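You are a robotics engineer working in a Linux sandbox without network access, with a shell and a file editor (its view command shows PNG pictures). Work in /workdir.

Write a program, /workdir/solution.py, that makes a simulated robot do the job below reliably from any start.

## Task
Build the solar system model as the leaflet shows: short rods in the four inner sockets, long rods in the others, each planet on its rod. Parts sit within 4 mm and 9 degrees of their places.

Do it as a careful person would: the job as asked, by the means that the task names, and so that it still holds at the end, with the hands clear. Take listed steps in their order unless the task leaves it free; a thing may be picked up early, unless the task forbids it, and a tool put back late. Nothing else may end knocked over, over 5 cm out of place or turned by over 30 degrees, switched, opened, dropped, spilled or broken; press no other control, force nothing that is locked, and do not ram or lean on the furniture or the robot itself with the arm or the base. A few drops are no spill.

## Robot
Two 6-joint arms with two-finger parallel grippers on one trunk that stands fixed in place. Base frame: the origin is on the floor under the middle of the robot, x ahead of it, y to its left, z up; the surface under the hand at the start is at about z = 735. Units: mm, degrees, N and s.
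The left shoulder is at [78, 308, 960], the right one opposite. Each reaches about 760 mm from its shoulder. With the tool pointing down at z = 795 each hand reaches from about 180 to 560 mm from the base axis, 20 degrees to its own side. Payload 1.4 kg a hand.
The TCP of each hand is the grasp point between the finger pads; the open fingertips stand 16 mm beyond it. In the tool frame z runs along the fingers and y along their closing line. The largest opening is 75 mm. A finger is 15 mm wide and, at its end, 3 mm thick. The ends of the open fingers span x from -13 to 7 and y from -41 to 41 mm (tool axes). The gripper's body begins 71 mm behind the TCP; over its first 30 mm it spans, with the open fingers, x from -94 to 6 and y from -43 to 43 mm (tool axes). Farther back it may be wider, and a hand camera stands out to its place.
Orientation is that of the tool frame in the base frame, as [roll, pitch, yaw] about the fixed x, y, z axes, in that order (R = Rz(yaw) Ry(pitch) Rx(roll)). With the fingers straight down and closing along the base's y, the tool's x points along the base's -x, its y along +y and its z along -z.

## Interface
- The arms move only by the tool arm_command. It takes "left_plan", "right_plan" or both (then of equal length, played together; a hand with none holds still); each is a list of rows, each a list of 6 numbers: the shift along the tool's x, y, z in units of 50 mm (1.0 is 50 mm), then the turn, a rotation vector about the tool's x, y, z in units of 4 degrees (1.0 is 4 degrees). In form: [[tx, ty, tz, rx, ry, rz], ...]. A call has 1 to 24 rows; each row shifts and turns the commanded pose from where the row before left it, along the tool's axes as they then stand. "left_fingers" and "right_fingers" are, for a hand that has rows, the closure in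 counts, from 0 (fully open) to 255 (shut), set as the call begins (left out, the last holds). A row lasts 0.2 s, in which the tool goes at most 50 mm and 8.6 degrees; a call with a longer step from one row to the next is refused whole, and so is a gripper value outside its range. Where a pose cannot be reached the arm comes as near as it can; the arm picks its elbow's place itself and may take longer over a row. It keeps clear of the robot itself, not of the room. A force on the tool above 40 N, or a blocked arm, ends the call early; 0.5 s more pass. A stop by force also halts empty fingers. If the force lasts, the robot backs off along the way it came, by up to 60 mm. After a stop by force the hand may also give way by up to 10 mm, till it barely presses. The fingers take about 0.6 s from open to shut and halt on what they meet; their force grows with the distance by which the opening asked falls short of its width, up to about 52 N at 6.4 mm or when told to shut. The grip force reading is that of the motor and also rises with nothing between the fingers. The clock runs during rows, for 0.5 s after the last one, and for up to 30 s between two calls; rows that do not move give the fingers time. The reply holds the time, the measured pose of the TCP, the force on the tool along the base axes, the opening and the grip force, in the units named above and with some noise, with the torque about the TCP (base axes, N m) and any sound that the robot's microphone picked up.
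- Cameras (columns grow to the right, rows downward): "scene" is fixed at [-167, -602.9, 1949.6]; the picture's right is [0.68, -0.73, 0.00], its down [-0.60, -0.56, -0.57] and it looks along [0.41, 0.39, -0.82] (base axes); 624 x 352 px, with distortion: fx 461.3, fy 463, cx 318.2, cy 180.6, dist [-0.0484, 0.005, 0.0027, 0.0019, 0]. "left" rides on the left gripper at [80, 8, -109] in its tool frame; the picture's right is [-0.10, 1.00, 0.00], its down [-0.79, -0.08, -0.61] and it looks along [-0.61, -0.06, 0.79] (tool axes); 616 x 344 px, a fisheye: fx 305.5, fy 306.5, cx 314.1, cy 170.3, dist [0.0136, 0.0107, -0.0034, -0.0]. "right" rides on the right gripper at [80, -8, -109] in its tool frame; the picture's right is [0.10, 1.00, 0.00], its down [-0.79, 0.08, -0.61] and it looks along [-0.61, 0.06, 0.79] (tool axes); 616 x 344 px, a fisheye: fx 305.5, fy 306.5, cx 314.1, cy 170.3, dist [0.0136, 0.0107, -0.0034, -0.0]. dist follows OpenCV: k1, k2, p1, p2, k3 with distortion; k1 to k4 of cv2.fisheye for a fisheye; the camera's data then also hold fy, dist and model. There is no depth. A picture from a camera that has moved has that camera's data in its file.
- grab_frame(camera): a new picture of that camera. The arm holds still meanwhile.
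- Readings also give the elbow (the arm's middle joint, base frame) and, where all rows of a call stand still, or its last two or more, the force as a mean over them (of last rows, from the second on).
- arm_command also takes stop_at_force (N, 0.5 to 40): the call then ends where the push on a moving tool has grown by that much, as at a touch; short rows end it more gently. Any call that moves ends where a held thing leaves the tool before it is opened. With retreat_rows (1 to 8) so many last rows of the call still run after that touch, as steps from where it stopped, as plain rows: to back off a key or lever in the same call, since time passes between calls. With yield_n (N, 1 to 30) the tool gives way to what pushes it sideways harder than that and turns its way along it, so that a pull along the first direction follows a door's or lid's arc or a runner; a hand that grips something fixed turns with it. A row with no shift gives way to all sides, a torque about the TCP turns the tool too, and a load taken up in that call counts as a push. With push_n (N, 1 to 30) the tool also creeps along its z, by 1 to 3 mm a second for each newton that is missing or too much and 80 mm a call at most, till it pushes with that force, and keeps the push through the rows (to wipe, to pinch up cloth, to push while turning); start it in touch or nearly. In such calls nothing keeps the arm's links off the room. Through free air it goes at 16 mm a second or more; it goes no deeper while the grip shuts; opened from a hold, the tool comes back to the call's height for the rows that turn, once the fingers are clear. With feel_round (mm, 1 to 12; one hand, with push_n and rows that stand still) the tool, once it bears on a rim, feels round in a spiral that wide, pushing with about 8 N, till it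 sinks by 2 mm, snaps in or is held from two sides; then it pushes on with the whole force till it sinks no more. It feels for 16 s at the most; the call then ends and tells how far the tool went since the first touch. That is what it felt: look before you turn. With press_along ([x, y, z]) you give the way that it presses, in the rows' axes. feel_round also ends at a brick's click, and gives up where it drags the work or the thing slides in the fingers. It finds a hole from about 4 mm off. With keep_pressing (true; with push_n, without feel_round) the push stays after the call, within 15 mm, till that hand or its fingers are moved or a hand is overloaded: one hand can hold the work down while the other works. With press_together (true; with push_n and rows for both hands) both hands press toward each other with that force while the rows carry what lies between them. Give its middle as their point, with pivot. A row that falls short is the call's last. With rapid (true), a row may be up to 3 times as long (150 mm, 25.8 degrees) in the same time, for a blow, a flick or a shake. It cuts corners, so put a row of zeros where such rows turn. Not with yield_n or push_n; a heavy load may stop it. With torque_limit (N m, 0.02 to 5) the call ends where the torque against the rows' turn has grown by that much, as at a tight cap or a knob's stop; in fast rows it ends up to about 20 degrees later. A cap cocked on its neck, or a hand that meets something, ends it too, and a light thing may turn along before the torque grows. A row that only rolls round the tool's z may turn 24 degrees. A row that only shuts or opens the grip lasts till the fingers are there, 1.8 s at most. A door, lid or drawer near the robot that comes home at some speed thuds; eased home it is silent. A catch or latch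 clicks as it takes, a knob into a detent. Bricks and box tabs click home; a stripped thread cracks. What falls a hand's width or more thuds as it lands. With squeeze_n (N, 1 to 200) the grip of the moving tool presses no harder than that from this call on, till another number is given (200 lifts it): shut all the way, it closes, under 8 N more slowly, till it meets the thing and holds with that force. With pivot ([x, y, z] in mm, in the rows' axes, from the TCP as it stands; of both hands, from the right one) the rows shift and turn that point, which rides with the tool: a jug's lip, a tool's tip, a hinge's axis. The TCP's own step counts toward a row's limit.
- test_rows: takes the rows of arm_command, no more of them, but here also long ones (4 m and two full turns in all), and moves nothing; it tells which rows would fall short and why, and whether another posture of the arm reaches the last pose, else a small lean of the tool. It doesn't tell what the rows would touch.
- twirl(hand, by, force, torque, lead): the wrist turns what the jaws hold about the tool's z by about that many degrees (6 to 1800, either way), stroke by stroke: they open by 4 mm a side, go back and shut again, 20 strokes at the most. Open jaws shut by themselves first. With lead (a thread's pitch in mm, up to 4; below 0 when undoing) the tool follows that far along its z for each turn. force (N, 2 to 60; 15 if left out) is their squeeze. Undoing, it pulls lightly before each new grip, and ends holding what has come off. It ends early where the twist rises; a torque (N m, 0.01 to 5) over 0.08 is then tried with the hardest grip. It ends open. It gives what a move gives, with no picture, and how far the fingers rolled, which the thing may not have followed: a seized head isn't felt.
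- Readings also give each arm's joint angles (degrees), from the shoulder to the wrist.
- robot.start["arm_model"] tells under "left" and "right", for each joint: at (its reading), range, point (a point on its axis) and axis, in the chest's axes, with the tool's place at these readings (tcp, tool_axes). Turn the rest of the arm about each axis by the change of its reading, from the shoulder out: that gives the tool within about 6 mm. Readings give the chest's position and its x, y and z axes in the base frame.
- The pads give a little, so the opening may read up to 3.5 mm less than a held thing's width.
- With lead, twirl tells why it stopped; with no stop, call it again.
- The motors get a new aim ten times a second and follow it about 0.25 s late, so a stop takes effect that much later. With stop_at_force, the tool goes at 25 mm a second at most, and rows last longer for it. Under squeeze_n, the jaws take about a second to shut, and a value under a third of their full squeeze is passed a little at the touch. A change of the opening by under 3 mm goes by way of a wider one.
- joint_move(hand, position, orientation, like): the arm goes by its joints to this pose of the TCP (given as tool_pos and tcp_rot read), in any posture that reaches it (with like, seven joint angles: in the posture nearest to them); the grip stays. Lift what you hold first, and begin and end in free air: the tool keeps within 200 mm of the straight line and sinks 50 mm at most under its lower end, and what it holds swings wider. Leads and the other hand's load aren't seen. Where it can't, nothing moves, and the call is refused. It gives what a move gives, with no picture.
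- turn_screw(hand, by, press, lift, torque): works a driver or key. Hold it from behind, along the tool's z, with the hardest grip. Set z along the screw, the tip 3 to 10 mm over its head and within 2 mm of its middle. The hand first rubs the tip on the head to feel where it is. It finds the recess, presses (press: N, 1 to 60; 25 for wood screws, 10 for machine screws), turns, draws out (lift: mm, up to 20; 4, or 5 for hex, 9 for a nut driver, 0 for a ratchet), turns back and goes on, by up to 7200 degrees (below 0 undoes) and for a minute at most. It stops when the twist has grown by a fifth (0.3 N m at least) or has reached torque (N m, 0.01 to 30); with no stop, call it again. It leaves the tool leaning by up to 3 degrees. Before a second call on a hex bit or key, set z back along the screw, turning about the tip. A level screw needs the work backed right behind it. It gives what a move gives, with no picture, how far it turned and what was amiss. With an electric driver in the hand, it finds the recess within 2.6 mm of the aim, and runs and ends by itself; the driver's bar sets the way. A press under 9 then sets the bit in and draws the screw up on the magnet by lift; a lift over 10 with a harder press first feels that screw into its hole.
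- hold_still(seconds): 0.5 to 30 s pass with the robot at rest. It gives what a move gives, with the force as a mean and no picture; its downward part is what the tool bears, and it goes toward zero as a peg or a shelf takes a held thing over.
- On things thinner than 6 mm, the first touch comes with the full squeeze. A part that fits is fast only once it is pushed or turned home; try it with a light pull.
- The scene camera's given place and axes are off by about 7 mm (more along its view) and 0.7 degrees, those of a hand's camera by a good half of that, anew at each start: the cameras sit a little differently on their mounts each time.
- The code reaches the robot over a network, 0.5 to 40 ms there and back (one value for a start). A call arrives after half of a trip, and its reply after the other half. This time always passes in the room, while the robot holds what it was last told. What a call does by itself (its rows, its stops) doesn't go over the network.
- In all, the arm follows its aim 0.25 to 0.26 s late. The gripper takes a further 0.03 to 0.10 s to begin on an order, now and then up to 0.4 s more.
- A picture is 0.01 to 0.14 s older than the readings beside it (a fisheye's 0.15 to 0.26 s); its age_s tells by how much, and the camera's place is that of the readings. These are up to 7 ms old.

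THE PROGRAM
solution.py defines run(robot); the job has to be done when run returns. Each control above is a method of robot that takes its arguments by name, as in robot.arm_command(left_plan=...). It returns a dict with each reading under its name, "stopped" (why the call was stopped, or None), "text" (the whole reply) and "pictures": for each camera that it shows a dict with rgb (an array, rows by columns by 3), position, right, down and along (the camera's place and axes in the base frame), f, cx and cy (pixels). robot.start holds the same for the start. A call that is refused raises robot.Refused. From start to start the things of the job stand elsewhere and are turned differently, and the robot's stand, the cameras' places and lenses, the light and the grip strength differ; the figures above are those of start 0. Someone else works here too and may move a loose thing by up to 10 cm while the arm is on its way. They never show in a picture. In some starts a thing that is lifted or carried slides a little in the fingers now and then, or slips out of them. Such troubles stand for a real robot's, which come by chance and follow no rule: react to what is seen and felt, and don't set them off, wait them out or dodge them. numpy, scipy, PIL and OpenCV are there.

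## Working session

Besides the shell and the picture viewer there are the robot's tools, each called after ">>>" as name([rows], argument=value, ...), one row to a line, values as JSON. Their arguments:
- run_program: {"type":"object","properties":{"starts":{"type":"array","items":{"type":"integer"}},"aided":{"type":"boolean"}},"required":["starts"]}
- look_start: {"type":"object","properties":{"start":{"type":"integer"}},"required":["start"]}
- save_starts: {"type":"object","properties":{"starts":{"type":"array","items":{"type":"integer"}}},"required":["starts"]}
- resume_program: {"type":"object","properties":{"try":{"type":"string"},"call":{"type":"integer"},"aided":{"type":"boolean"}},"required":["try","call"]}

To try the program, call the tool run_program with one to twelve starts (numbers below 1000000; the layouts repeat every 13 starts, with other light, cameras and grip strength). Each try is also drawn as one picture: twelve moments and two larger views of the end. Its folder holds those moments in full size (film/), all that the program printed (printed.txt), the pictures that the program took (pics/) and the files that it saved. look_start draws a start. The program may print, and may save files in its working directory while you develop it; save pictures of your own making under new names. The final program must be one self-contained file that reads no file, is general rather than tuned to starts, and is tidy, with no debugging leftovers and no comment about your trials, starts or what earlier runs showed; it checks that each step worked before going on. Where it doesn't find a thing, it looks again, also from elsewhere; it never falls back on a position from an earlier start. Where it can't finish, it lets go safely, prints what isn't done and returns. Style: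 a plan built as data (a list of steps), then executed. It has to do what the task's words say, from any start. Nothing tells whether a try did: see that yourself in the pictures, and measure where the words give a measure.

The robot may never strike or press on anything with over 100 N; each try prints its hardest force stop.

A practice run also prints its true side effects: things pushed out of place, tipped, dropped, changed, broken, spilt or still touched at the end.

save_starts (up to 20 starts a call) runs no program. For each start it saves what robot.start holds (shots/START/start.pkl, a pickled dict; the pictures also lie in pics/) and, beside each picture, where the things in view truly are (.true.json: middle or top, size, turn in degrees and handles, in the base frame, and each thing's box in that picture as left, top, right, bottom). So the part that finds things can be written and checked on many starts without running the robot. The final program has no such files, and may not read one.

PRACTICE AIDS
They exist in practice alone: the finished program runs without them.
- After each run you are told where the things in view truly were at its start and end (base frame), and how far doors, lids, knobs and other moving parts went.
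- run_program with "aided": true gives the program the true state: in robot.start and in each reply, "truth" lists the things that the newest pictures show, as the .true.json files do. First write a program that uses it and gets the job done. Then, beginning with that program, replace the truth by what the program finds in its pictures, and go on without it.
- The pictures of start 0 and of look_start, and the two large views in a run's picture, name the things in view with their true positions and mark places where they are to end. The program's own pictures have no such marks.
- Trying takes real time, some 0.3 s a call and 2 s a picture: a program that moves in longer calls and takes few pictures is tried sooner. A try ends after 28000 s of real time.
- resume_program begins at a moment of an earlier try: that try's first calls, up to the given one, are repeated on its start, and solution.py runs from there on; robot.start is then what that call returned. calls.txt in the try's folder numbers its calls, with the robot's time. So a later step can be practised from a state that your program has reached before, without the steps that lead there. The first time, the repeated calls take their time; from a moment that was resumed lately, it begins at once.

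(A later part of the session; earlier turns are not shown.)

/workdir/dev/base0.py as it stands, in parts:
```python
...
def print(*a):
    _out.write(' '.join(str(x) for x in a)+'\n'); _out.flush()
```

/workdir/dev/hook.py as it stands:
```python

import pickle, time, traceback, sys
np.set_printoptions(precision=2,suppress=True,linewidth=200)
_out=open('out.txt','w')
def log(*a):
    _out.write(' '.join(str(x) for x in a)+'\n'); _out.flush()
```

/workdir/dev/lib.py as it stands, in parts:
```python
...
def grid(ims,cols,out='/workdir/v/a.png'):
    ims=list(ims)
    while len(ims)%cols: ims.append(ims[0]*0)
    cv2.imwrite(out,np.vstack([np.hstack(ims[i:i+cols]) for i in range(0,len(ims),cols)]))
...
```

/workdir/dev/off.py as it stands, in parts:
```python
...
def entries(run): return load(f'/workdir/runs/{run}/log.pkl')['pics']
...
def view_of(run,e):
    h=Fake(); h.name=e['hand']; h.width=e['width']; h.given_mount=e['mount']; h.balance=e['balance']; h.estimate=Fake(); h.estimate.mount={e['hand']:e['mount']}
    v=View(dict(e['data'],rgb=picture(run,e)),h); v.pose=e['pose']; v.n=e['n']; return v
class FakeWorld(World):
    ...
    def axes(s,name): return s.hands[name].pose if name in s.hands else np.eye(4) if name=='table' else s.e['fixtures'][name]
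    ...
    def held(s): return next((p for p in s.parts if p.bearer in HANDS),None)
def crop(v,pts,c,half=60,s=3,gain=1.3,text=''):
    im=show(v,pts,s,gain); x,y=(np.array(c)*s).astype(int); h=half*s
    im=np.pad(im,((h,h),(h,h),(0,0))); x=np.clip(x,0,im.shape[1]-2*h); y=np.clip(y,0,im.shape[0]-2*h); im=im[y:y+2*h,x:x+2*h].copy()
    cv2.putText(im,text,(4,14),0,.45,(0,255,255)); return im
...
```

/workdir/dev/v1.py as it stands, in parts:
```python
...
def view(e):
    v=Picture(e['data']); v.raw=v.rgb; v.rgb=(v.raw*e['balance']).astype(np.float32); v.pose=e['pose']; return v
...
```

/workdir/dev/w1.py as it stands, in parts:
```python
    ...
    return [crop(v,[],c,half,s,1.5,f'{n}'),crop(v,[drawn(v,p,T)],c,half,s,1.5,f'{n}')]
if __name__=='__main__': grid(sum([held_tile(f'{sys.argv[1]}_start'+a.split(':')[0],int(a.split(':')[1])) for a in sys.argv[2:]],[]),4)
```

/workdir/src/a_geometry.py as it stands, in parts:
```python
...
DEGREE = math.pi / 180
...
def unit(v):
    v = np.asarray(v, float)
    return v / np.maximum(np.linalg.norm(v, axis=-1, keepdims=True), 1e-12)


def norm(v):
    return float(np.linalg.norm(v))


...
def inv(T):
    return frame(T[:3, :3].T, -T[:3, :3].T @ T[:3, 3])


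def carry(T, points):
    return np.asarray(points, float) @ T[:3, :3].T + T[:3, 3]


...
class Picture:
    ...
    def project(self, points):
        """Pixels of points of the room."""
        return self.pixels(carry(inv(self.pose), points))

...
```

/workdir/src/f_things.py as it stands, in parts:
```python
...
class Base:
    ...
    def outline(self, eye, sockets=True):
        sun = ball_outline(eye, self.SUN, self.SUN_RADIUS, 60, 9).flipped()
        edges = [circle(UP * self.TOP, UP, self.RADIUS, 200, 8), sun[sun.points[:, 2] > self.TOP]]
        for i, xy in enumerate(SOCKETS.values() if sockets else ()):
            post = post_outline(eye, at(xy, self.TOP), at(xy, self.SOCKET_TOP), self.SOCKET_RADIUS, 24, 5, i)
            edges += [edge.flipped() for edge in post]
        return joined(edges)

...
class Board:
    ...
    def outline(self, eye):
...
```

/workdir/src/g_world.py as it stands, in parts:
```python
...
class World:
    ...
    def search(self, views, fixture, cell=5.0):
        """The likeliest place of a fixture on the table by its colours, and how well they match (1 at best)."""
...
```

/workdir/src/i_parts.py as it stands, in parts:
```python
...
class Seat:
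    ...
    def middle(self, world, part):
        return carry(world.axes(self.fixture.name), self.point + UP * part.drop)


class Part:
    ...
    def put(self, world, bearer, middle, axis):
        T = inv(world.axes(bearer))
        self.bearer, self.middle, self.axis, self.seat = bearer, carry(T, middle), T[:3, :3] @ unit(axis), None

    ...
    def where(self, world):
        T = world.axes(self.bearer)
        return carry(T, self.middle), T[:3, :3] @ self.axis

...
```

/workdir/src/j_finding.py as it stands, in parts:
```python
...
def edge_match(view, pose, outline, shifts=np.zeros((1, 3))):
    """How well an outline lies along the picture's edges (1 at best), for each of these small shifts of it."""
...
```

View /workdir/v/a.png

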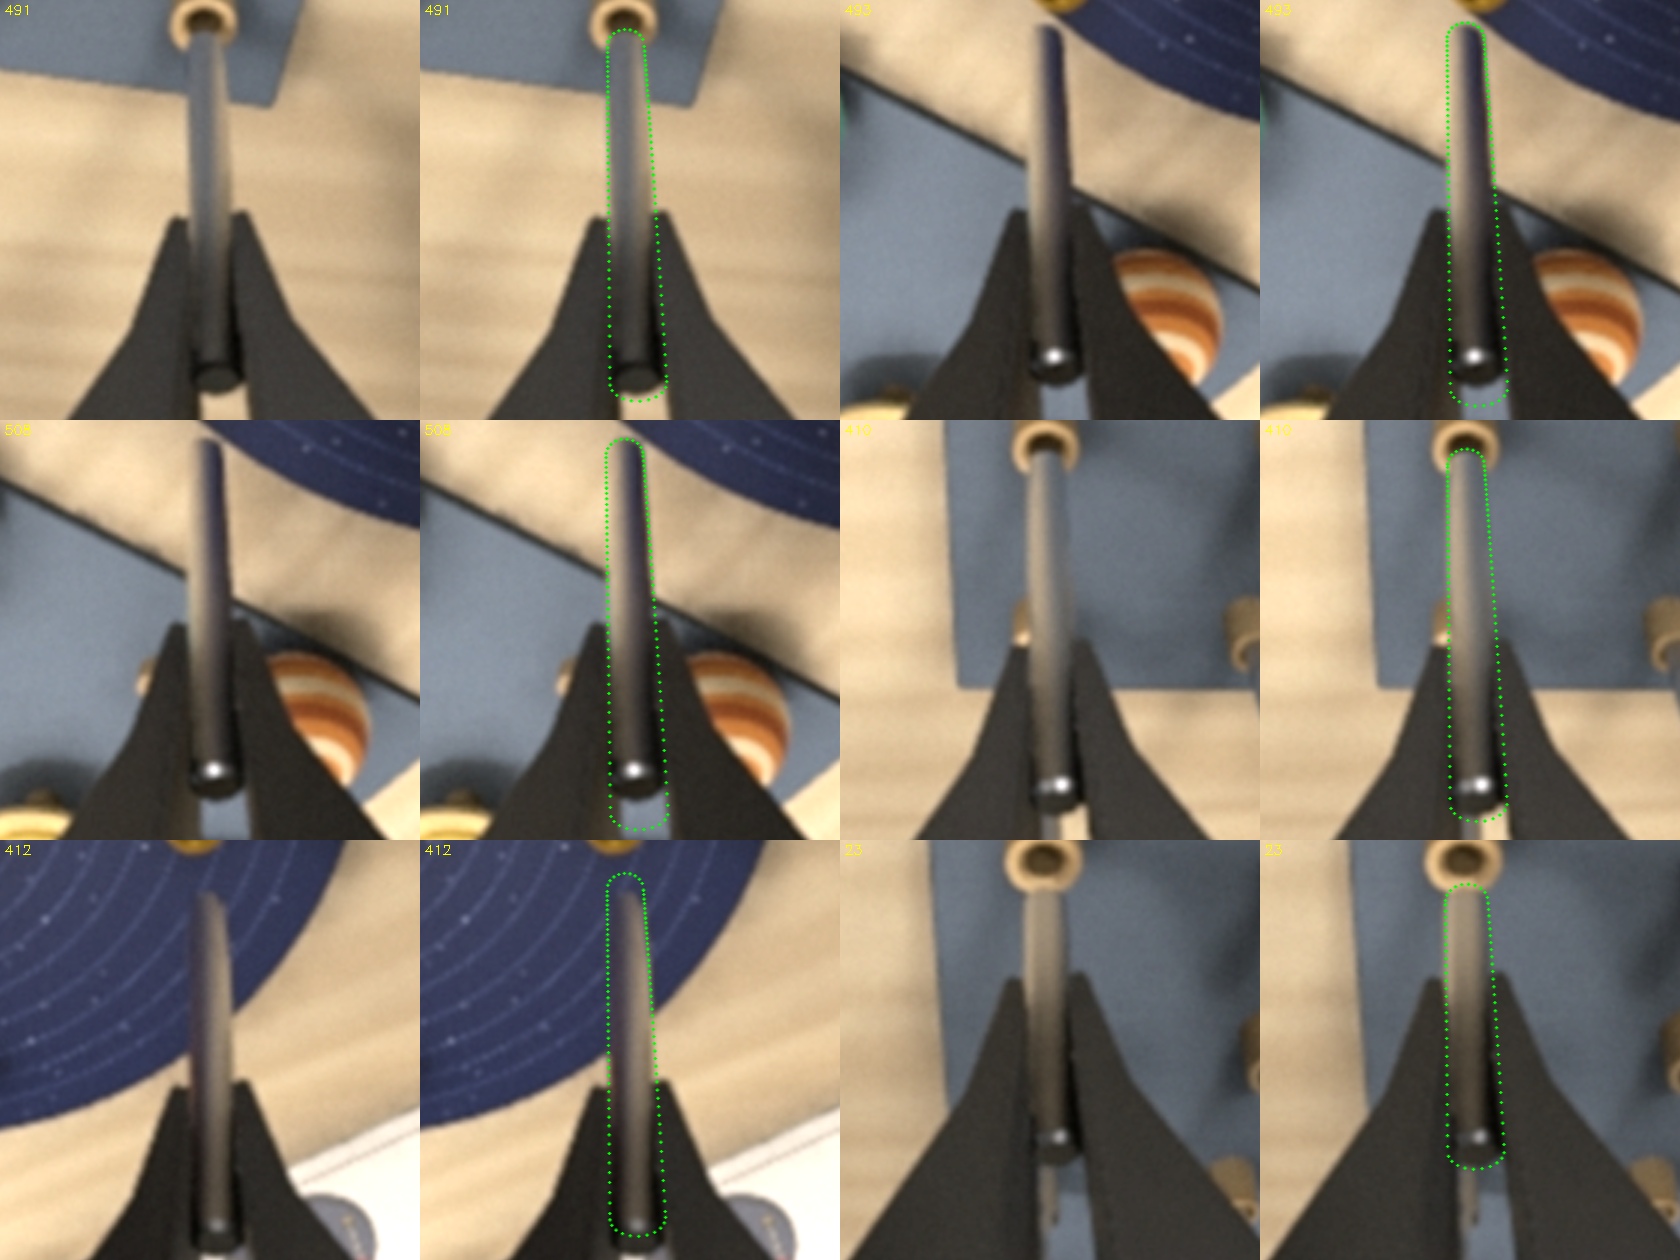

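```bash
cd /workdir; cat dev/lib.py | head -40; cat dev/build.sh; cat > dev/w3.py <<'E'
from off import *
def cases(run):
    E=entries(run); ref=None
    for i,e in enumerate(E):
        if e['tag']=='pick' and e['width']<10:
            W=FakeWorld(e); T=e['tools'][e['hand']]
            rods=[p for p in W.parts if isinstance(p,Rod)]
            r=min(rods,key=lambda r:norm((r.where(W)[0]-T[:3,3])[:2])); r.put(W,e['hand'],*r.where(W)); r.middle[1]=0; r.axis=unit(r.axis*[1,0,1]); ref=(r.middle,r.axis); k=0
        if e['tag']=='watch' and ref is not None and e['width']<10:
            W=FakeWorld(e); p=W.held()
            if isinstance(p,Rod): p.middle,p.axis=ref; k+=1; yield e,W,p,k
def ends(view,rod,W):
    pose=rod.pose(W); o=rod.outline(carry(inv(pose),view.pose[:3,3])); T=W.axes(rod.bearer)
    ys=(carry(pose,o.points)-T[:3,3])@T[:3,1]
    foot,top=o[o.part==0],o[(o.part==2)&(np.abs(ys)<2.6)]
    return pose,foot,top,T
def follow(view,rod,W):
    view.blocked=view.blocked*0
    pose,foot,top,T=ends(view,rod,W)
    slide,swing=np.mgrid[-9:9:73j,-9:9:73j].reshape(2,-1)
    axis=pose[:3,2]; ahead=np.cross(T[:3,1],axis)
    m=[edge_match(view,pose,o,np.outer(slide,axis)+np.outer(swing*DEGREE*arm,ahead))*(len(o)+5)/len(o) for o,arm in((foot,rod.GRIP-rod.length),(top,rod.GRIP))]
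    s=m[0]+m[1]-0.04*np.abs(slide)-0.06*np.abs(swing); k=np.argmax(s); z=len(s)//2
    return slide[k],swing[k],m[0][k],m[1][k],m[0][z],m[1][z]
if __name__=='__main__':
  for st in sys.argv[2:]:
    run=f'{sys.argv[1]}_start{st}'; out=[]
    for e,W,p,k in cases(run):
        r=follow(view_of(run,e),p,W)
        out.append(('| ' if k==1 else '')+f"{e['n']}:{r[0]:.1f},{r[1]:.1f}({r[2]:.1f} {r[3]:.1f})")
    print(st,' '.join(out))
E
cd dev; python w3.py 022 52 53 54 55 56 57 58 59 61 62 63 64
```

```text
import glob,pickle,sys,os
_g=globals()
for f in sorted(glob.glob('/workdir/src/[a-y]_*.py')):
    exec(compile(open(f).read(),f,'exec'),_g)
np.set_printoptions(precision=2,suppress=True,linewidth=170)
def load(p): return pickle.load(open(p,'rb'))
def show(pic,pts,s=2,gain=1.3,cols=((0,255,0),(0,0,255),(255,0,255),(255,255,0))):
    im=cv2.resize(np.clip(pic.rgb[...,::-1]*gain,0,255).astype('uint8'),None,fx=s,fy=s,interpolation=cv2.INTER_CUBIC)
    for P,c in zip(pts,cols):
        for p in np.asarray(P).reshape(-1,2):
            if np.all(np.abs(p)<5000): cv2.circle(im,tuple(int(round(v)) for v in ((p+0.5)*s-0.5)*16),16,c,-1,cv2.LINE_AA,4)
    return im
def grid(ims,cols,out='/workdir/v/a.png'):
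    ims=list(ims)
    while len(ims)%cols: ims.append(ims[0]*0)
    cv2.imwrite(out,np.vstack([np.hstack(ims[i:i+cols]) for i in range(0,len(ims),cols)]))
def plot(series,w=300,h=220,title='',lim=None):
    im=np.full((h,w,3),255,'uint8'); A=np.concatenate([np.column_stack(s[:2]) for s in series]); lo,hi=A.min(0),A.max(0)
    if lim is not None: lo,hi=np.array(lim[0],float),np.array(lim[1],float)
    f=lambda p:tuple(int(v) for v in ((p[0]-lo[0])/(hi[0]-lo[0]+1e-9)*(w-20)+10,h-10-(p[1]-lo[1])/(hi[1]-lo[1]+1e-9)*(h-30)))
    cv2.line(im,f((lo[0],0)),f((hi[0],0)),(200,200,200));cv2.line(im,f((0,lo[1])),f((0,hi[1])),(200,200,200))
    for s,c in zip(series,((0,0,255),(255,0,0),(0,160,0),(0,0,0),(255,0,255),(0,160,255))):
        for p in zip(*s[:2]): cv2.circle(im,f(p),2,c,-1)
    cv2.putText(im,f'{title} x{lo[0]:.1f}..{hi[0]:.1f} y{lo[1]:.1f}..{hi[1]:.1f}',(4,12),0,.4,(0,0,0)); cv2.rectangle(im,(0,0),(w-1,h-1),(0,0,0)); return im
SURVEYS=sorted(glob.glob('/workdir/runs/00[78]_start*/log.pkl'),key=lambda f:int(f.split('start')[1].split('/')[0])%13)
def readpose(r,h): return frame(from_euler(r[h+'_tcp_rot']),r[h+'_tool_pos'])
TN={'small grey':'Mercury','cream':'Venus','blue and green':'Earth','red':'Mars','striped orange':'Jupiter','ringed yellow':'Saturn','teal':'Uranus','dark blue':'Neptune'}
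def tname(t): return TN.get(t['name'].replace(' planet',''),t['name'])
#!/bin/bash
# usage: build.sh probe.py  -> library + dev helpers + probe ; no argument -> the final program
cd /workdir
if [ -z "$1" ]; then cat src/[a-z]_*.py > solution.py; else cat src/[a-z]_*.py dev/hook.py "$@" > solution.py; fi
python3 -c "import ast;ast.parse(open('/workdir/solution.py').read())" && wc -l solution.py
52 | 23:0.0,-0.8(0.8 0.6) 25:0.0,-0.8(0.7 0.6) | 49:-2.8,4.8(0.9 0.7) 51:-1.0,0.0(0.6 0.5) | 70:-1.8,4.0(0.9 0.8) 72:-0.5,-0.2(0.9 0.9) | 93:-2.8,5.0(0.8 0.8) 95:-1.0,-2.2(0.8 0.7) | 208:-1.0,5.0(0.8 0.9) 210:-0.8,-0.5(0.5 0.8) | 231:-1.0,3.2(0.9 0.9) 233:-0.5,0.0(0.8 0.9) | 254:-2.0,2.0(0.8 0.8) 256:-1.0,-0.2(0.8 0.8) | 282:-0.8,2.5(0.8 0.1) 284:-0.5,0.0(0.6 0.3) 294:-0.5,0.0(0.7 0.2) | 316:-2.8,3.0(0.9 0.8) 318:-1.8,0.0(0.8 0.8)
53 | 23:-4.0,6.5(0.9 0.7) 25:-3.2,-1.5(0.6 0.9) | 48:-4.0,7.5(0.9 0.8) 50:-1.2,-1.8(0.6 0.8) | 69:-2.8,8.5(0.8 0.7) 71:-0.8,0.0(0.9 0.7) | 89:-0.5,-2.5(0.4 0.6) 91:-0.8,0.0(0.8 0.7) | 443:-2.2,2.5(0.8 0.7) 445:-0.8,-0.5(0.7 0.7) 456:-0.5,-0.8(0.6 0.6) 463:-0.5,-0.2(0.6 0.6) | 482:-0.8,-7.5(0.7 0.8) 492:-1.0,-0.5(0.8 0.8) | 512:-3.5,3.2(0.8 0.8) 514:-2.0,-1.0(0.6 0.7) | 535:-2.5,3.0(0.8 0.8) 537:-1.5,0.0(0.0 0.9) | 690:-2.5,3.2(0.9 0.7) 735:-1.2,-0.8(0.9 0.8) 742:-1.2,-1.5(0.7 0.9) 748:-1.2,-0.8(0.9 0.8) 765:-2.0,1.8(0.8 0.8) 771:-2.0,7.0(0.8 0.9)
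54 | 23:-3.5,5.5(0.8 0.6) 25:-1.2,-1.2(0.6 0.7) 39:-1.0,-1.2(0.6 0.7) | 60:-4.0,8.0(0.7 0.7) 62:-0.5,-1.0(0.5 0.9) | 87:-4.8,5.0(0.8 0.5) 89:-0.5,0.0(0.8 0.7) | 117:-3.2,9.0(0.8 0.6) 119:-1.0,0.0(0.6 0.7) 135:-0.5,0.0(0.7 0.6) 151:-1.0,0.0(0.7 0.7) | 281:-1.2,3.5(0.8 0.8) 283:0.0,-0.5(0.7 0.1) | 310:-2.2,5.0(0.9 0.8) 312:-1.5,-0.8(0.9 0.8) 325:-1.2,-1.2(0.9 0.8) | 349:-2.5,2.0(0.8 0.7) 351:-1.5,0.0(0.9 0.7) | 372:-3.8,2.0(0.8 0.4) 374:-0.8,-0.2(0.7 0.7) 384:-2.5,8.8(0.8 0.8) 394:-1.0,-0.2(0.2 0.6)
55 | 23:-3.5,8.0(0.8 0.8) 25:-1.0,-1.0(0.7 0.7) | 44:-3.5,7.2(0.8 0.7) 46:-0.8,0.0(0.5 0.9) | 69:-5.5,4.8(0.8 0.7) 71:-3.5,-2.2(0.7 0.7) | 94:-0.5,-2.5(0.3 0.6) 96:-0.5,0.0(0.6 0.6) | 221:-1.5,2.8(0.8 0.6) 223:-0.8,-0.5(0.8 0.7) | 246:-2.2,6.5(0.8 0.8) 248:0.0,-1.2(0.5 0.7) 260:-0.2,-1.5(0.3 0.7) | 280:-2.5,2.8(0.8 0.8) 282:-1.2,0.0(0.9 0.8) | 300:-1.8,3.2(0.8 0.8) 302:-0.8,0.0(0.1 0.9)
56 | 23:-4.0,9.0(0.8 0.6) 25:-0.8,-1.5(0.8 0.8) 34:0.0,-4.0(0.4 0.6) | 57:-2.2,6.5(0.8 0.7) 59:-0.2,-0.2(0.7 0.8) | 87:-4.8,9.0(0.7 0.8) 89:-1.2,0.0(0.7 0.7) | 108:-1.0,-2.2(0.7 0.8) 118:-1.0,-0.2(0.6 0.7) | 298:-1.0,-1.8(0.6 0.8) 300:-0.8,-0.8(0.8 0.7) | 322:0.0,-1.2(0.8 0.9) 324:0.0,-0.2(0.9 0.9) | 343:-2.8,2.2(0.8 0.8) 345:-1.2,-0.2(0.9 0.6) | 368:-3.0,5.8(0.8 0.8) 372:-2.0,-1.0(0.6 0.8) | 518:-1.2,0.0(0.8 0.7) 520:-0.2,-0.8(0.3 0.8) 537:-0.2,-0.8(0.7 0.8) 549:-0.5,0.0(0.8 0.8) 566:-0.8,0.0(0.7 0.8) 579:-1.0,0.0(0.9 0.8) 592:-0.5,0.0(0.8 0.9) 607:-1.0,0.0(0.3 0.9) 614:-0.5,0.0(0.8 0.8)
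57 | 23:-4.0,9.0(0.8 0.8) 25:-1.0,-1.0(0.5 0.7) 39:-0.5,-2.2(0.6 0.7) | 62:-4.2,8.5(0.9 0.9) 64:-1.0,-1.2(0.5 0.8) | 87:-3.8,7.8(0.9 0.8) 89:-1.2,-0.8(0.6 0.7) | 118:0.0,-1.2(0.6 0.6) 120:-0.8,-1.5(0.8 0.6) | 252:-2.0,-1.2(0.6 0.5) 254:-1.0,0.0(0.5 0.7) | 278:-1.2,-1.2(0.4 0.7) 282:-0.5,0.0(0.1 0.9) 290:-0.8,0.2(0.3 0.9) 306:-1.0,0.0(0.3 0.9) | 330:-2.2,2.0(0.8 0.9) 332:-3.8,-1.5(0.8 0.7) | 350:-1.5,3.2(0.8 0.6) 354:-1.0,0.0(0.7 0.8) 369:-0.8,-0.5(0.5 0.8)
58 | 23:-5.2,7.8(0.9 0.9) 25:0.0,-2.0(0.4 0.9) | 43:-4.8,7.8(0.9 0.9) 45:-1.2,0.0(0.3 0.8) | 65:-4.0,8.8(0.9 0.9) 67:-0.8,0.0(0.6 0.8) | 86:-4.2,8.5(0.9 0.7) 89:-1.2,0.0(0.5 0.9) | 212:-2.5,2.8(0.8 0.9) 214:-1.0,-0.5(0.5 0.9) 224:-1.0,-0.2(0.5 0.9) 230:-1.0,-0.5(0.4 0.9) | 249:-2.2,5.8(0.8 0.8) 251:-1.8,-0.5(0.6 0.4) | 280:-1.8,3.2(0.9 0.9) 282:-1.0,0.0(0.8 0.8) | 301:-2.8,5.5(0.8 0.8) 303:-1.5,0.0(0.7 0.9)
59 | 23:-3.5,9.0(0.9 0.8) 25:0.0,0.0(0.6 0.6) | 47:-3.8,8.0(0.9 0.6) 49:-1.0,-1.2(0.7 0.9) | 70:-0.8,-2.2(0.4 0.4) 72:2.8,3.0(0.8 0.9) 80:1.0,0.8(0.7 0.9) | 102:-0.8,-2.8(0.4 0.6) 104:-0.5,-0.5(0.6 0.9) | 410:-2.5,2.0(0.8 0.8) 412:-1.5,0.0(0.7 0.7) 425:-0.8,-2.2(0.4 0.7) | 445:-1.2,6.5(0.9 0.9) 447:0.0,-0.2(0.9 0.5) | 468:-2.8,3.0(0.9 0.7) 470:-1.5,0.0(0.9 0.6) | 491:-2.2,3.0(0.9 0.8) 493:-1.0,-0.2(0.7 0.9) 508:-1.2,-0.2(0.6 0.9) 523:-4.8,9.0(0.8 0.9) 532:-4.8,3.5(0.8 0.8) 541:-5.2,5.2(0.8 0.8) 556:-3.5,7.0(0.7 0.9) 571:-1.2,0.0(0.6 0.9) 586:-4.5,3.0(0.6 0.8) 601:-4.8,5.2(0.7 0.8) 616:-5.0,6.5(0.7 0.8) 635:0.0,-0.8(0.3 0.9) 647:1.2,-6.0(0.7 0.9) 664:-4.5,2.2(0.8 0.8) 679:3.2,0.0(-0.1 0.6) 718:2.8,0.0(-0.2 0.7) 725:2.5,0.5(-0.1 0.7) 740:3.2,-2.8(-0.1 0.7) 756:3.5,-1.0(0.7 0.5) 761:3.5,-1.5(0.7 0.6) 776:4.2,-0.8(0.6 0.8) 799:1.5,3.0(-0.0 0.6) 814:1.5,7.0(0.7 0.8) 829:1.8,2.5(0.6 0.8) 846:2.5,3.0(0.5 0.9) 859:2.2,3.0(0.7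 0.9) 876:1.8,6.8(0.7 0.8) 892:9.0,4.8(0.0 0.7) 907:6.5,0.0(-0.1 0.7) 1032:5.5,0.0(-0.0 0.6) 1040:6.0,0.0(-0.1 0.6) 1052:7.5,0.0(0.0 0.7) 1069:8.8,0.0(-0.0 0.9)
61 | 23:-4.2,9.0(0.8 0.8) 25:-1.8,0.0(0.7 0.7) | 49:-5.2,6.5(0.8 0.7) 51:-2.2,0.0(0.3 0.8) | 78:-1.0,-1.5(0.5 0.7) 80:-1.0,-0.2(0.7 0.5) | 98:-0.8,-3.0(0.3 0.6) 100:-0.8,0.0(0.5 0.9) | 224:-4.2,2.2(0.9 0.9) 226:-1.5,-1.0(0.7 0.8) | 247:-2.8,2.0(0.8 0.6) 249:-0.2,0.0(0.9 0.7) | 272:-3.0,2.5(0.8 0.8) 274:-2.0,-0.2(0.8 0.8) | 299:-1.8,4.0(0.9 0.9) 302:-3.0,8.5(0.8 0.7)
62 | 23:-4.2,8.5(0.8 0.7) 25:-0.8,-1.0(0.6 0.7) 39:-0.5,-0.2(0.5 0.7) | 67:-0.5,-2.0(0.2 0.8) 70:-0.8,-1.2(0.3 0.8) 86:-0.8,-0.5(0.3 0.8) | 107:-3.2,9.0(0.8 0.6) 109:-0.5,-0.2(0.8 0.7) | 127:-0.2,0.0(0.7 0.8) 129:-0.8,0.0(0.7 0.9) | 255:-3.2,2.5(0.8 0.7) 257:-1.0,-0.8(0.5 0.8) | 276:-2.0,6.2(0.8 0.8) 278:-0.2,-0.8(0.7 0.8) | 306:-2.5,2.5(0.8 0.9) 308:-1.8,-1.0(0.6 0.8) | 329:-0.8,5.0(0.8 0.7) 331:-1.0,-0.8(0.6 0.7) 347:-1.0,0.0(0.8 0.8)
63 | 23:-3.8,8.0(0.9 0.8) 25:-1.2,-1.0(0.6 0.7) | 51:-4.0,8.5(0.9 0.7) 53:-1.2,-0.8(0.6 0.8) | 81:-3.0,9.0(0.8 0.7) 83:-0.5,0.0(0.8 0.6) | 101:-1.5,-3.5(0.6 0.7) 103:-0.5,0.0(0.9 0.9) | 243:-1.2,3.2(0.8 0.7) 245:-0.2,-0.5(0.7 0.2) | 270:-1.8,7.8(0.9 0.9) 272:-0.8,-0.2(0.9 0.9) 280:-0.8,-1.0(0.9 0.9) 297:-0.8,-0.2(0.9 0.8) 307:-1.0,-0.8(0.9 0.8) | 325:-2.2,2.2(0.8 0.8) 327:-1.0,0.0(0.9 0.6) | 345:-1.5,4.5(0.9 0.8) 347:-0.2,0.0(0.7 0.9)
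64 | 23:-4.2,9.0(0.8 0.8) 25:-1.0,-1.5(0.4 0.8) | 45:-4.2,9.0(0.8 0.8) 47:-1.2,-0.5(0.4 0.8) | 74:-0.5,-2.0(0.5 0.6) 76:-1.5,-1.2(0.7 0.4) | 104:-0.2,-2.8(0.4 0.7) 108:-1.5,0.0(0.3 0.8) 124:-1.0,0.0(0.5 0.7) | 242:-0.8,1.8(0.8 0.9) 244:0.0,-1.0(0.6 0.7) | 267:-1.2,7.5(0.8 0.7) 269:0.0,0.0(0.0 0.6) | 288:-2.0,2.5(0.8 0.8) 290:-1.8,-0.8(0.8 0.4) | 310:-1.8,5.2(0.8 0.7) 312:-0.5,0.0(0.7 0.8)
```

```bash
cd /workdir/dev; cat > w4.py <<'E'
from off import *
import re
for f in sorted(glob.glob('/workdir/runs/0[12]*_start*/out.txt')):
    last=None
    for l in open(f):
        if 'PICK' in l: last=None; name=l.split()[3]+(' rod' if 'rod' in l else '')
        m=re.search(r'^\s*(\d+).*watch \[(.*?)\] \[(.*?)\] w (\S+)',l)
        if m and 'rod' not in name:
            p=np.array(m[2].split(),float)
            if last is not None and norm(p-last)>1.6: print(f.split('/')[3],m[1],name,(p-last).round(1),'axis',m[3],'w',m[4])
            last=p
E
python w4.py; grep -h "!!\|\.\. " ../runs/0[12]*_start*/out.txt | sed 's/^ *\(!!\|\.\.\) [0-9]* //' | sed 's/[0-9.]\+/N/g' | sort | uniq -c | sort -rn | head -20
```

```text
015_start10 154 Mercury [-0.9  1.7 -0.9] axis -0.13 -0.   -0.99] miss [0.82 1.82 1.96 w 22.0
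016_start28 379 Neptune [ 6.  -0.2  0.5] axis  0.51  0.01 -0.86] miss [-1.56 -0.5  34.34 w 34.1
016_start29 132 Venus [-1.   0.2  2.2] axis -0.26  0.   -0.97] miss [ 2.68  0.61 -1.62 w 29.2
016_start32 182 Mars [-0.2  0.  -1.6] axis  0.38  0.01 -0.92] miss [ 1.11  5.16 30.1  w 25.2
016_start36 120 Mercury [-1.1  2.1 -0.4] axis -0.13  0.   -0.99] miss [ 1.02  2.69 15.47 w 22.2
016_start36 122 Mercury [ 1.5 -1.8 -0.2] axis -0.13  0.   -0.99] miss [-2.55 -1.23 13.39 w 22.2
016_start36 124 Mercury [-1.5  0.9  0.6] axis -0.13  0.   -0.99] miss [ 0.89  0.98 13.28 w 22.2
016_start37 146 Venus [-1.4 -1.4 -0.2] axis -0.12 -0.   -0.99] miss [ 4.2  -1.56 19.16 w 29.1
016_start37 159 Venus [-0.5  1.9  0.4] axis -0.12 -0.   -0.99] miss [ 3.07  2.29 18.46 w 29.1
016_start38 140 Earth [ 1.3  0.3 -1.5] axis -0.13 -0.01 -0.99] miss [-2.59  0.33 28.7  w 30.0
016_start38 142 Earth [-0.8 -0.1  2.1] axis -0.13 -0.01 -0.99] miss [ 2.46 -2.49 15.31 w 30.0
016_start38 146 Earth [ 0.9 -0.7 -1.6] axis -0.13 -0.01 -0.99] miss [-0.87 -0.81 15.42 w 30.0
016_start38 153 Earth [ 1.  -0.8 -1.2] axis -0.13 -0.01 -0.99] miss [ 0.98 -0.6  -0.8  w 30.0
016_start38 288 Uranus [ 0.9  0.1 -1.4] axis  0.38  0.   -0.92] miss [ 2.65  2.11 34.63 w 35.0
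022_start53 188 Venus [-2.7  0.  -2.7] axis -0.61  0.   -0.79 w 29.2
022_start58 193 Mars [-0.4  0.  -2. ] axis  0.39  0.   -0.92 w 25.4
      4 heard: thud
      3 stopped in row N (right hand): the force on the tool passed its limit at N N (the readings are from after the stop); the commanded pose is now the measured one
      3 heard: thud, thud
      1 stopped in row N (right hand): the held thing left the tool; the commanded pose is now the measured one
      1 stopped in row N (left hand): the force on the tool passed its limit at N N (the readings are from after the stop); the commande
      1 stopped in row N (left hand): the arm was blocked; the commanded pose is now the measured one
      1 heard: thud, thud, thud
```

```bash
cd /workdir/dev; cat > w5.py <<'E'
from w3 import *
ims=[]
for a in sys.argv[2:]:
    st,ns=a.split(':'); run=f'{sys.argv[1]}_start{st}'
    for e,W,p,k in cases(run):
        if str(e['n']) in ns.split(','):
            v=view_of(run,e); T=p.pose(W); o=p.outline(carry(inv(T),v.pose[:3,3])); pts=v.project(carry(T,o[o.part!=1].points))
            im=crop(v,[pts[::3]],v.project(T[:3,3]+T[:3,2]*5),75,3,1.5,f"{st}:{e['n']}"); ims.append(im[:,135:-135]); cv2.putText(ims[-1],f"{st}:{e['n']}",(4,14),0,.45,(0,255,255))
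grid(ims,8)
E
python w5.py 022 53:23,25 55:69,71 57:330,332 59:70,72,80 61:49,51,224,226 53:512,514 54:384
```

```text
(no output)
```

View /workdir/v/a.png

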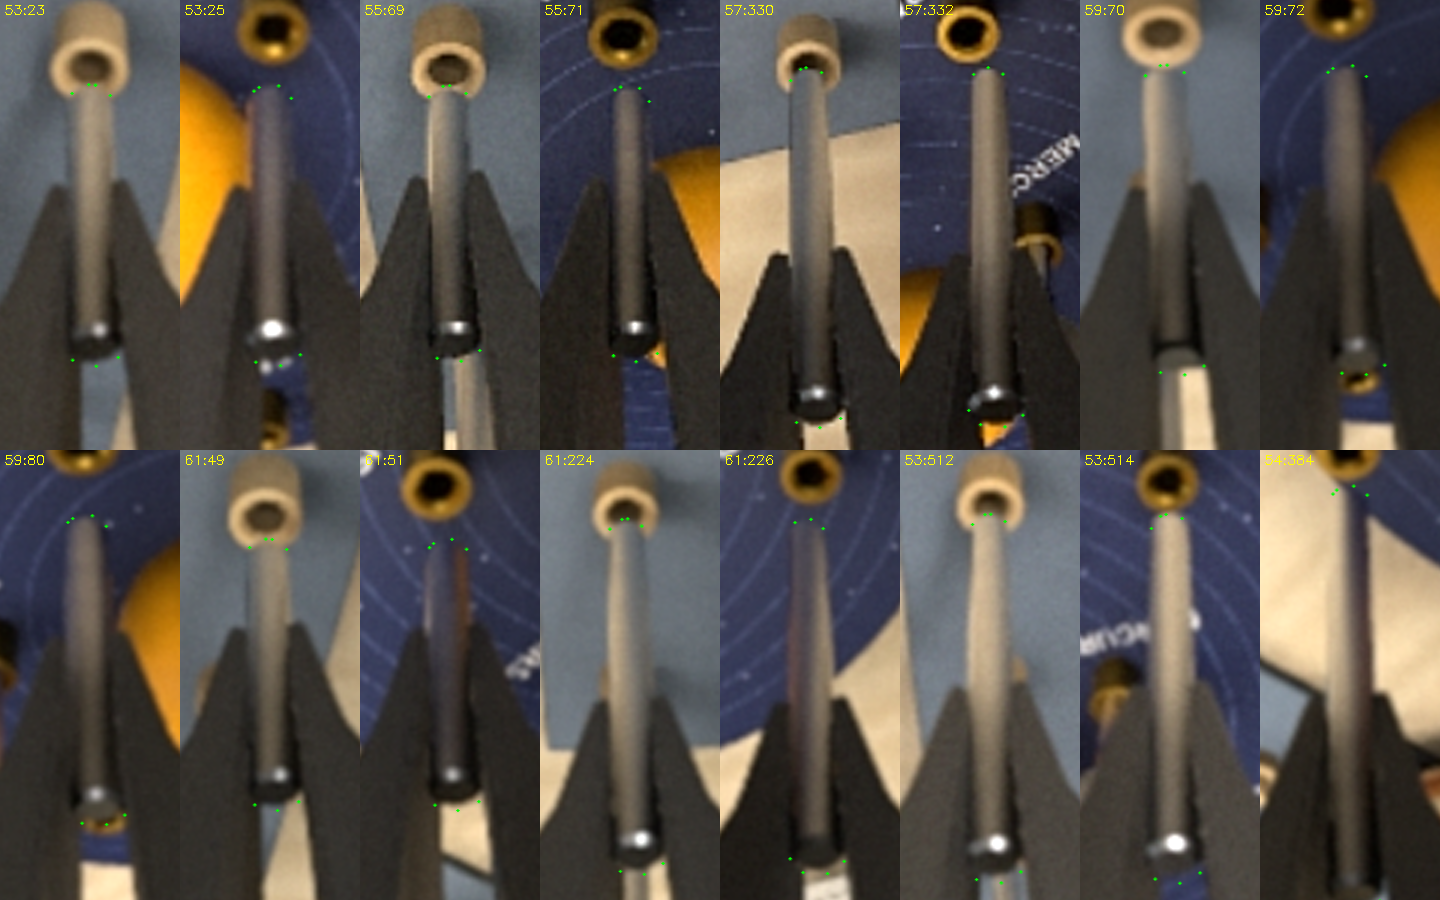

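```bash
cd /workdir/runs; for s in 53 54 56 63; do echo "--- $s"; grep -n -B4 -A1 "TROUBLE" 022_start$s/out.txt | grep -v "^--$" | cut -c1-170 | awk '!/RECOVER|is out of reach$|there is no way to hold the long rod there$/ || n++<3' | head -60; done
```

```text
--- 53
67- 153    277   travel right [ 643. -150.  789.] err [-3.46  0.94 -8.74]
68- 154    277   check Venus 5 0.72 moved [ 0.4 -0.6 -0.3] tilt 0 true [678.0, -149.0, 750.0] tilt 0
69- 155    280   line err [ 3.59 -2.35  8.52] F [-6.7 -0.9  1.6]
70- 156    283   line err [-2.63  0.39 -4.17] F [ 5.5  0.1 -1.1]
71: 156    283   TROUBLE in pick the hand does not get to the Venus
72- 156    283  RECOVER 
76- 160    290   check Venus 5 0.7 moved [-0.1  1.1 -0.1] tilt 0 true [678.0, -149.0, 750.0] tilt 0
77- 164    298   line err [-2.16 -0.97 -7.89] F [ 0.2  0.7 -2.2]
78- 165    298   watch [-1.1 -0.   6. ] [-0.61  0.   -0.79] w 29.2 fit 32/38 m0.79 [-1.4  0.   1.7] true [675.0, -150.0, 765.0] tilt 1
79- 166    302   travel right [451.  85. 849.] err [0.76 3.55 5.38]
80: 167    302     TROUBLE in look something is not where it was
81- 167    302  RECOVER 
219- 475    897 ===== a long rod in the socket of Saturn
220- 475    897  PICK long rod left cost 1.1 open 24.0 pitch 30 [601. 332. 790.] rack
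221- 481    907   line err [-1.86 -0.07 -4.09] F [-2.2 -0.4 -1.5]
222- 482    907   watch [10.7 -0.  30.8] [-0.47  0.   -0.88] w 6.6 fit 42/44 m0.73 [-4.2 -0.2  1.4] true [598.0, 325.0, 815.0] tilt 1
223: 482    907   TROUBLE in seat there is no way to hold the long rod there
229- 488    918   line err [-0.17 -0.1  -3.32] F [-3.8  0.3 -2.2]
232- 490    922   line err [-0.13  0.19  2.99] F [-4.7  0.1 -2.4]
234- 490    922  LET_GO 
341- 682   1250  PICK long rod left cost 1.4 open 24.0 pitch 30 [604. 391. 790.] rack
342- 689   1266   line err [-1.01 -0.68 -4.77] F [-1.1 -0.5 -1.5]
343- 690   1266   watch [14.4  0.  30.5] [-0.5   0.   -0.87] w 6.6 fit 68/71 m0.70 [-0.3 -0.  -0.4] true [599.0, 386.0, 814.0] tilt 0
344- 691   1271   travel left [597.  95. 878.] err [ 5.59 -1.67  5.86]
345: 692   1271     TROUBLE in look something is not where it was
348- 694   1276   SWEEP 
349- 696   1283     travel left [ 290.  470. 1020.] err [6.33 2.84 5.35]
350- 711   1310   LOCATE tray
351- 712   1314   travel left [597.  95. 878.] err [ 4.11 -1.1   7.55]
352: 713   1314     TROUBLE in look something is not where it was
--- 54
215- 517    870   travel right [ 568. -269.  806.] err [-4.24 -1.04 -5.74]
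216- 518    870   check Neptune 5 0.68 moved [ 0.4 -0.3 -0.9] tilt 0 true [583.0, -266.0, 760.0] tilt 0
217- 519    873   line err [ 2.44 -0.3   7.17] F [-5.  -0.4  0.3]
218- 520    876   line err [-0.49  1.44 -4.08] F [ 3.2 -0.8 -0.7]
219: 520    876   TROUBLE in pick the hand does not get to the Neptune
220- 520    876  RECOVER 
224- 523    882   travel right [ 570. -276.  806.] err [-3.15 -0.76 -5.36]
225- 524    882   check Neptune 5 0.73 moved [-0.8 -0.  -0.5] tilt 0 
226- 525    884   line err [2.43 2.67 7.71] F [-6.3 -0.4  2.3]
227- 526    887   line err [ 0.97 -1.67 -4.56] F [5.4 0.6 0.1]
228: 526    887   TROUBLE in pick the hand does not get to the Neptune
229- 526    887  RECOVER 
--- 56
42- 101    177 ===== a short rod in the socket of Mars
43- 101    177  PICK short rod left cost 0.7 open 24.0 pitch 30 [458. 292. 773.] rack
44- 104    184   line err [-1.88 -2.55 -1.  ] F [-3.5  0.3  1.3]
45- 108    188   watch [ 2.1 -0.  16.5] [-0.47  0.   -0.88] w 6.7 fit 24/33 m0.66 [-1.6 -0.1  1.1] true [459.0, 287.0, 804.0] tilt 0
46: 108    188    TROUBLE in travel the place is out of reach
47- 108    188  RECOVER 
48: 110    192    TROUBLE in travel the place is out of reach
55- 116    203  LET_GO 
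--- 63
60- 152    260   travel right [ 535. -395.  799.] err [-4.05  3.21 -1.86]
61- 153    260   check Venus 5 0.67 moved [ 2.   0.8 -0.2] tilt 0 true [543.0, -392.0, 750.0] tilt 0
62- 154    262   line err [ 8.21 -1.55  3.63] F [ 1.3 -0.5  0.9]
63- 155    265   line err [-4.38  1.62 -3.21] F [ 5.6 -1.9 -1.2]
64: 155    265   TROUBLE in pick the hand does not get to the Venus
65- 155    265  RECOVER 
```

```bash
cd /workdir; cat src/c_kinematics.py; sed -n 1,120p src/d_estimate.py
```

```text
# ---------------------------------------------------------------- the arms' kinematics

JOINTS = [0, 1, 3, 4, 5, 6]


def spin(axis, radians):
    """Rotation matrices about one axis, for an array of angles."""
    K = np.cross(np.eye(3), axis)
    a = np.asarray(radians)[..., None, None]
    return np.eye(3) + np.sin(a) * K + (1 - np.cos(a)) * (K @ K)


def wrap(radians):
    return (radians + np.pi) % (2 * np.pi) - np.pi


class Chain:
    """One arm as its motors report it: a turntable, three joints in a plane, a side joint and a roll."""

    def __init__(self, model, chest):
        self.at = np.radians(np.array(model["at"], float)[JOINTS])
        self.limits = np.radians(np.array(model["range"], float)[JOINTS])
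        self.points = np.array(model["point"], float)[JOINTS] + chest
        self.axes = unit(np.array(model["axis"], float)[JOINTS])
        u, _, vt = np.linalg.svd(np.array(model["tool_axes"], float).T)
        self.rest = frame(u @ vt, np.array(model["tcp"], float) + chest)
        self.foot = self.points[0]
        self.ahead = unit(np.cross(self.axes[1], UP))
        self.wrist = self.points[5] + self.axes[5] * ((self.points[4] - self.points[5]) @ self.axes[5])
        self.wrist_in_tool = carry(inv(self.rest), self.wrist)
        upper, lower = (self._flat(self.points[i + 1] - self.points[i]) for i in (1, 2))
        straight = self.at[2] + np.angle(lower / upper)
        self.limits[2, 0] = max(self.limits[2, 0], straight + math.radians(8))

    def forward(self, q):
        """The tool's pose, and the matrix that turns joint steps into a nudge of the tool."""
        T, points, axes = np.eye(4), [], []
        for point, axis, change in zip(self.points, self.axes, q - self.at):
            points.append(carry(T, point))
            axes.append(T[:3, :3] @ axis)
            R = rot(axis * change)
            T = T @ frame(R, point - R @ point)
        T = T @ self.rest
        return T, np.hstack([np.cross(axes, T[:3, 3] - np.array(points)), axes]).T

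    def _flat(self, v):
        return v @ self.ahead + 1j * v[..., 2]

    def inverse(self, R, p):
        """Joint angles for arrays of tool poses; a pose out of reach gets a straight elbow."""
        wrist = p + R @ self.wrist_in_tool - self.foot
        heading = wrap(np.arctan2(wrist[:, 1], wrist[:, 0]) - math.atan2(self.ahead[1], self.ahead[0]))
        back = spin(UP, -heading)
        R, wrist = back @ R, np.einsum("nij,nj->ni", back, wrist)
        shoulder, elbow, knuckle, rest_wrist = (self._flat(v - self.foot) for v in (*self.points[1:4], self.wrist))
        last = self._flat(R[:, :, 2])
        last = last / np.maximum(np.abs(last), 1e-9) * abs(rest_wrist - knuckle)
        reach = self._flat(wrist) - last - shoulder
        upper, lower = elbow - shoulder, knuckle - elbow
        cosine = (abs(upper) ** 2 + np.abs(reach) ** 2 - abs(lower) ** 2) / (2 * abs(upper) * np.abs(reach))
        first = reach / np.abs(reach) * abs(upper) * np.exp(1j * np.arccos(np.clip(cosine, -1, 1)))
        a, b, c = (-np.angle(now / then) for now, then in
                   ((first, upper), (reach - first, lower), (last, rest_wrist - knuckle)))
        local = spin(self.axes[1], -c) @ R
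        side, z0 = self.axes[4], self.rest[:3, 2]
        lean = np.arctan2(np.cross(z0, local[:, :, 2]) @ side, local[:, :, 2] @ z0)
        x = np.einsum("nij,nj->ni", spin(side, -lean), local[:, :, 0])
        roll = np.arctan2(np.cross(self.rest[:3, 0], x) @ self.axes[5], x @ self.rest[:3, 0])
        q = self.at + np.stack([heading * self.axes[0][2], a, b - a, c - b, lean, roll], 1)
        middle = self.limits.mean(1)
        return middle + wrap(q - middle)

    def room(self, q):
        """How far, in degrees, these joint angles stay from the nearest end."""
        return np.degrees(np.minimum(q - self.limits[:, 0], self.limits[:, 1] - q).min(-1))

    def solve(self, T):
        """Exact joint angles for one tool pose."""
        q = self.inverse(T[None, :3, :3], T[None, :3, 3])[0]
        for _ in range(2):
            now, J = self.forward(q)
            q = q + np.clip(np.linalg.lstsq(J, gap(T, now), rcond=1e-7)[0], -0.01, 0.01)
        return q

    def forearm(self, q):
        """Points along the forearm, for an array of joint angles."""
        change = q - self.at
        shoulder, elbow, knuckle = (self._flat(point - self.foot) for point in self.points[1:4])
        upper = shoulder + (elbow - shoulder) * np.exp(-1j * change[:, 1:2])
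        flat = upper + (knuckle - elbow) * np.exp(-1j * (change[:, 1:2] + change[:, 2:3])) * np.linspace(0.3, 1, 5)
        ahead = spin(self.axes[0], change[:, 0]) @ self.ahead
        return self.foot + flat.real[..., None] * ahead[:, None] + flat.imag[..., None] * UP

    def loads(self, q):
        """The weight's torque on the three joints of the arm's plane, roughly, in N m."""
        change = np.cumsum((q - self.at)[..., 1:4], axis=-1)
        ends = (self.points[2], self.points[3], self.rest[:3, 3] - 100 * self.rest[:3, 2])
        links = np.array([self._flat(b - a) for a, b in zip(self.points[1:4], ends)])
        moments = (links * np.exp(-1j * change)).real * [0.030, 0.018, 0.011]
        return np.cumsum(moments[..., ::-1], axis=-1)[..., ::-1]


# ---------------------------------------------------------------- where the hands and the fixtures truly are

TABLE = 735.0
HANDS = ("left", "right")


class Estimate:
    """A Kalman filter over the arms' errors and the places of the flat things that stand on the table.

    An arm has joint offsets, a shift, sag under weight, a small error of its camera's mount and a
    passing error (backlash) that fades as it moves. A fixture has x, y and its turn.
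    """

    OFFSET, SHIFT, SAG, MOUNT, PASSING = slice(0, 6), slice(6, 9), slice(9, 12), slice(12, 18), slice(18, 24)
    PASSING_SPREAD = np.array([0.8] * 3 + [0.15 * DEGREE] * 3)
    ARM_SPREAD = np.concatenate([np.array([1.0, 2.5, 1.5, 3.5, 2.0, 2.5]) * DEGREE, [60.0] * 3,
                                 np.array([0.1, 0.3, 0.6]) * DEGREE, [0.4] * 3, [0.2 * DEGREE] * 3, PASSING_SPREAD])
    EDGE_FLOOR = np.diag([0.15] * 3 + [0.06 * DEGREE] * 3) ** 2

    def __init__(self, chains):
        self.chains = chains
        self.index = {hand: np.arange(24) + 24 * i for i, hand in enumerate(HANDS)}
        self.x = np.zeros(48)
        self.P = np.diag(np.tile(self.ARM_SPREAD, 2) ** 2)
        self.mount = {}
        self.last_q = {}
        for hand, y in zip(HANDS, (150, -150)):
            self.pin(hand, frame(aimed(0, 0), [370, y, 850]), 5.0)

    def pin(self, hand, read, mm):
        """Enters that, whatever the joints' errors, the fingertips lie about this near to their reading here."""
        H = np.zeros((3, len(self.x)))
        H[:, self.index[hand]] = self.true_tool(hand, read)[1][:3]
        self.P = self.P - self.P @ H.T @ np.linalg.solve(H @ self.P @ H.T + mm * mm * np.eye(3), H @ self.P)

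    def knows(self, name):
        return name in self.index

    def put(self, name, pose, mm=40.0, degrees=10.0):
        """Enters a fixture anew, forgetting where it was."""
        if name not in self.index:
            self.index[name] = np.arange(3) + len(self.x)
            self.x, self.P = np.pad(self.x, (0, 3)), np.pad(self.P, (0, 3))
        i = self.index[name]
        self.x[i] = pose[0, 3], pose[1, 3], math.atan2(pose[1, 0], pose[0, 0])
        self.P[i, :] = self.P[:, i] = 0
        self.loosen(name, mm, degrees)

    def loosen(self, name, mm, degrees):
        i = self.index[name]
        self.P[i, i] += np.array([mm, mm, degrees * DEGREE]) ** 2

    def fixture(self, name, x=None):
        px, py, yaw = (self.x if x is None else x)[self.index[name]]
        return frame(rot(UP * yaw), [px, py, TABLE])

    def joint_errors(self, hand, q, x=None):
        e = (self.x if x is None else x)[self.index[hand]]
        errors = np.zeros(np.shape(q)) + e[self.OFFSET]
        errors[..., 1:4] += e[self.SAG] * self.chains[hand].loads(q)
        return errors

    def shift(self, hand):
        return self.x[self.index[hand]][self.SHIFT]

    def true_tool(self, hand, read, x=None):
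        """The true pose of the tool for a read one, and its slopes along the arm's errors."""
        chain, e = self.chains[hand], (self.x if x is None else x)[self.index[hand]]
        q = chain.solve(read)
        T, J = chain.forward(q + self.joint_errors(hand, q, x))
        T = shifted(T @ inv(chain.forward(q)[0]) @ read, e[self.SHIFT])
        own = np.kron(np.eye(2), T[:3, :3])
        T = nudged(T, own @ e[self.MOUNT] + e[self.PASSING])
        return T, np.hstack([J, np.eye(6, 3), J[:, 1:4] * chain.loads(q), own, np.eye(6)])

    def reading_for(self, hand, T):
        """The pose that the motors read when the tool is truly at T."""
        chain = self.chains[hand]
        q = chain.solve(shifted(T, -self.shift(hand)))
        read = chain.forward(q - self.joint_errors(hand, q))[0]
        for _ in range(3):
            read = nudged(read, gap(T, self.true_tool(hand, read)[0]))
        return read

    def moved(self, hand, read):
        """Lets the passing error fade by how far the arm went since its last picture."""
        q = self.chains[hand].solve(read)
        way = np.degrees(np.abs(q - self.last_q.get(hand, q)).max())
        self.last_q[hand] = q
        keep = math.exp(-way / 25) * (1 - 0.15 * min(way / 0.5, 1))
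        i = self.index[hand][self.PASSING]
        self.x[i] *= keep
        self.P[i, :] *= keep
        self.P[:, i] *= keep
        self.P[i, i] += (1 - keep * keep) * self.PASSING_SPREAD ** 2

    def expected(self, hand, read, name, x=None):
        """A fixture's pose in the hand camera's axes, and its slopes along the state."""
        T, J = self.true_tool(hand, read, x)
        eye, thing = inv(T @ self.mount[hand]), self.fixture(name, x)
        lever = np.eye(6)
        lever[:3, 3:] = np.cross(np.eye(3), T[:3, 3] - thing[:3, 3])
        H = np.zeros((6, len(self.x)))
        H[:, self.index[hand]] = -lever @ J
        H[:, self.index[name]] = np.eye(6)[:, [0, 1, 5]]
        return eye @ thing, np.kron(np.eye(2), eye[:3, :3]) @ H

    def update(self, hand, read, name, fit):
        soften = np.linalg.inv(np.eye(6) + fit.information @ self.EDGE_FLOOR)
        information, pull = soften @ fit.information, soften @ fit.pull
        x = self.x
        for _ in range(3):
            pose, H = self.expected(hand, read, name, x)
            gain = self.P @ H.T @ np.linalg.inv(np.eye(6) + information @ H @ self.P @ H.T)
            x = self.x + gain @ (pull + information @ (gap(fit.pose, pose) + H @ (x - self.x)))
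        self.x = x
        self.P = self.P - gain @ information @ H @ self.P
        self.P = 0.5 * (self.P + self.P.T)
```

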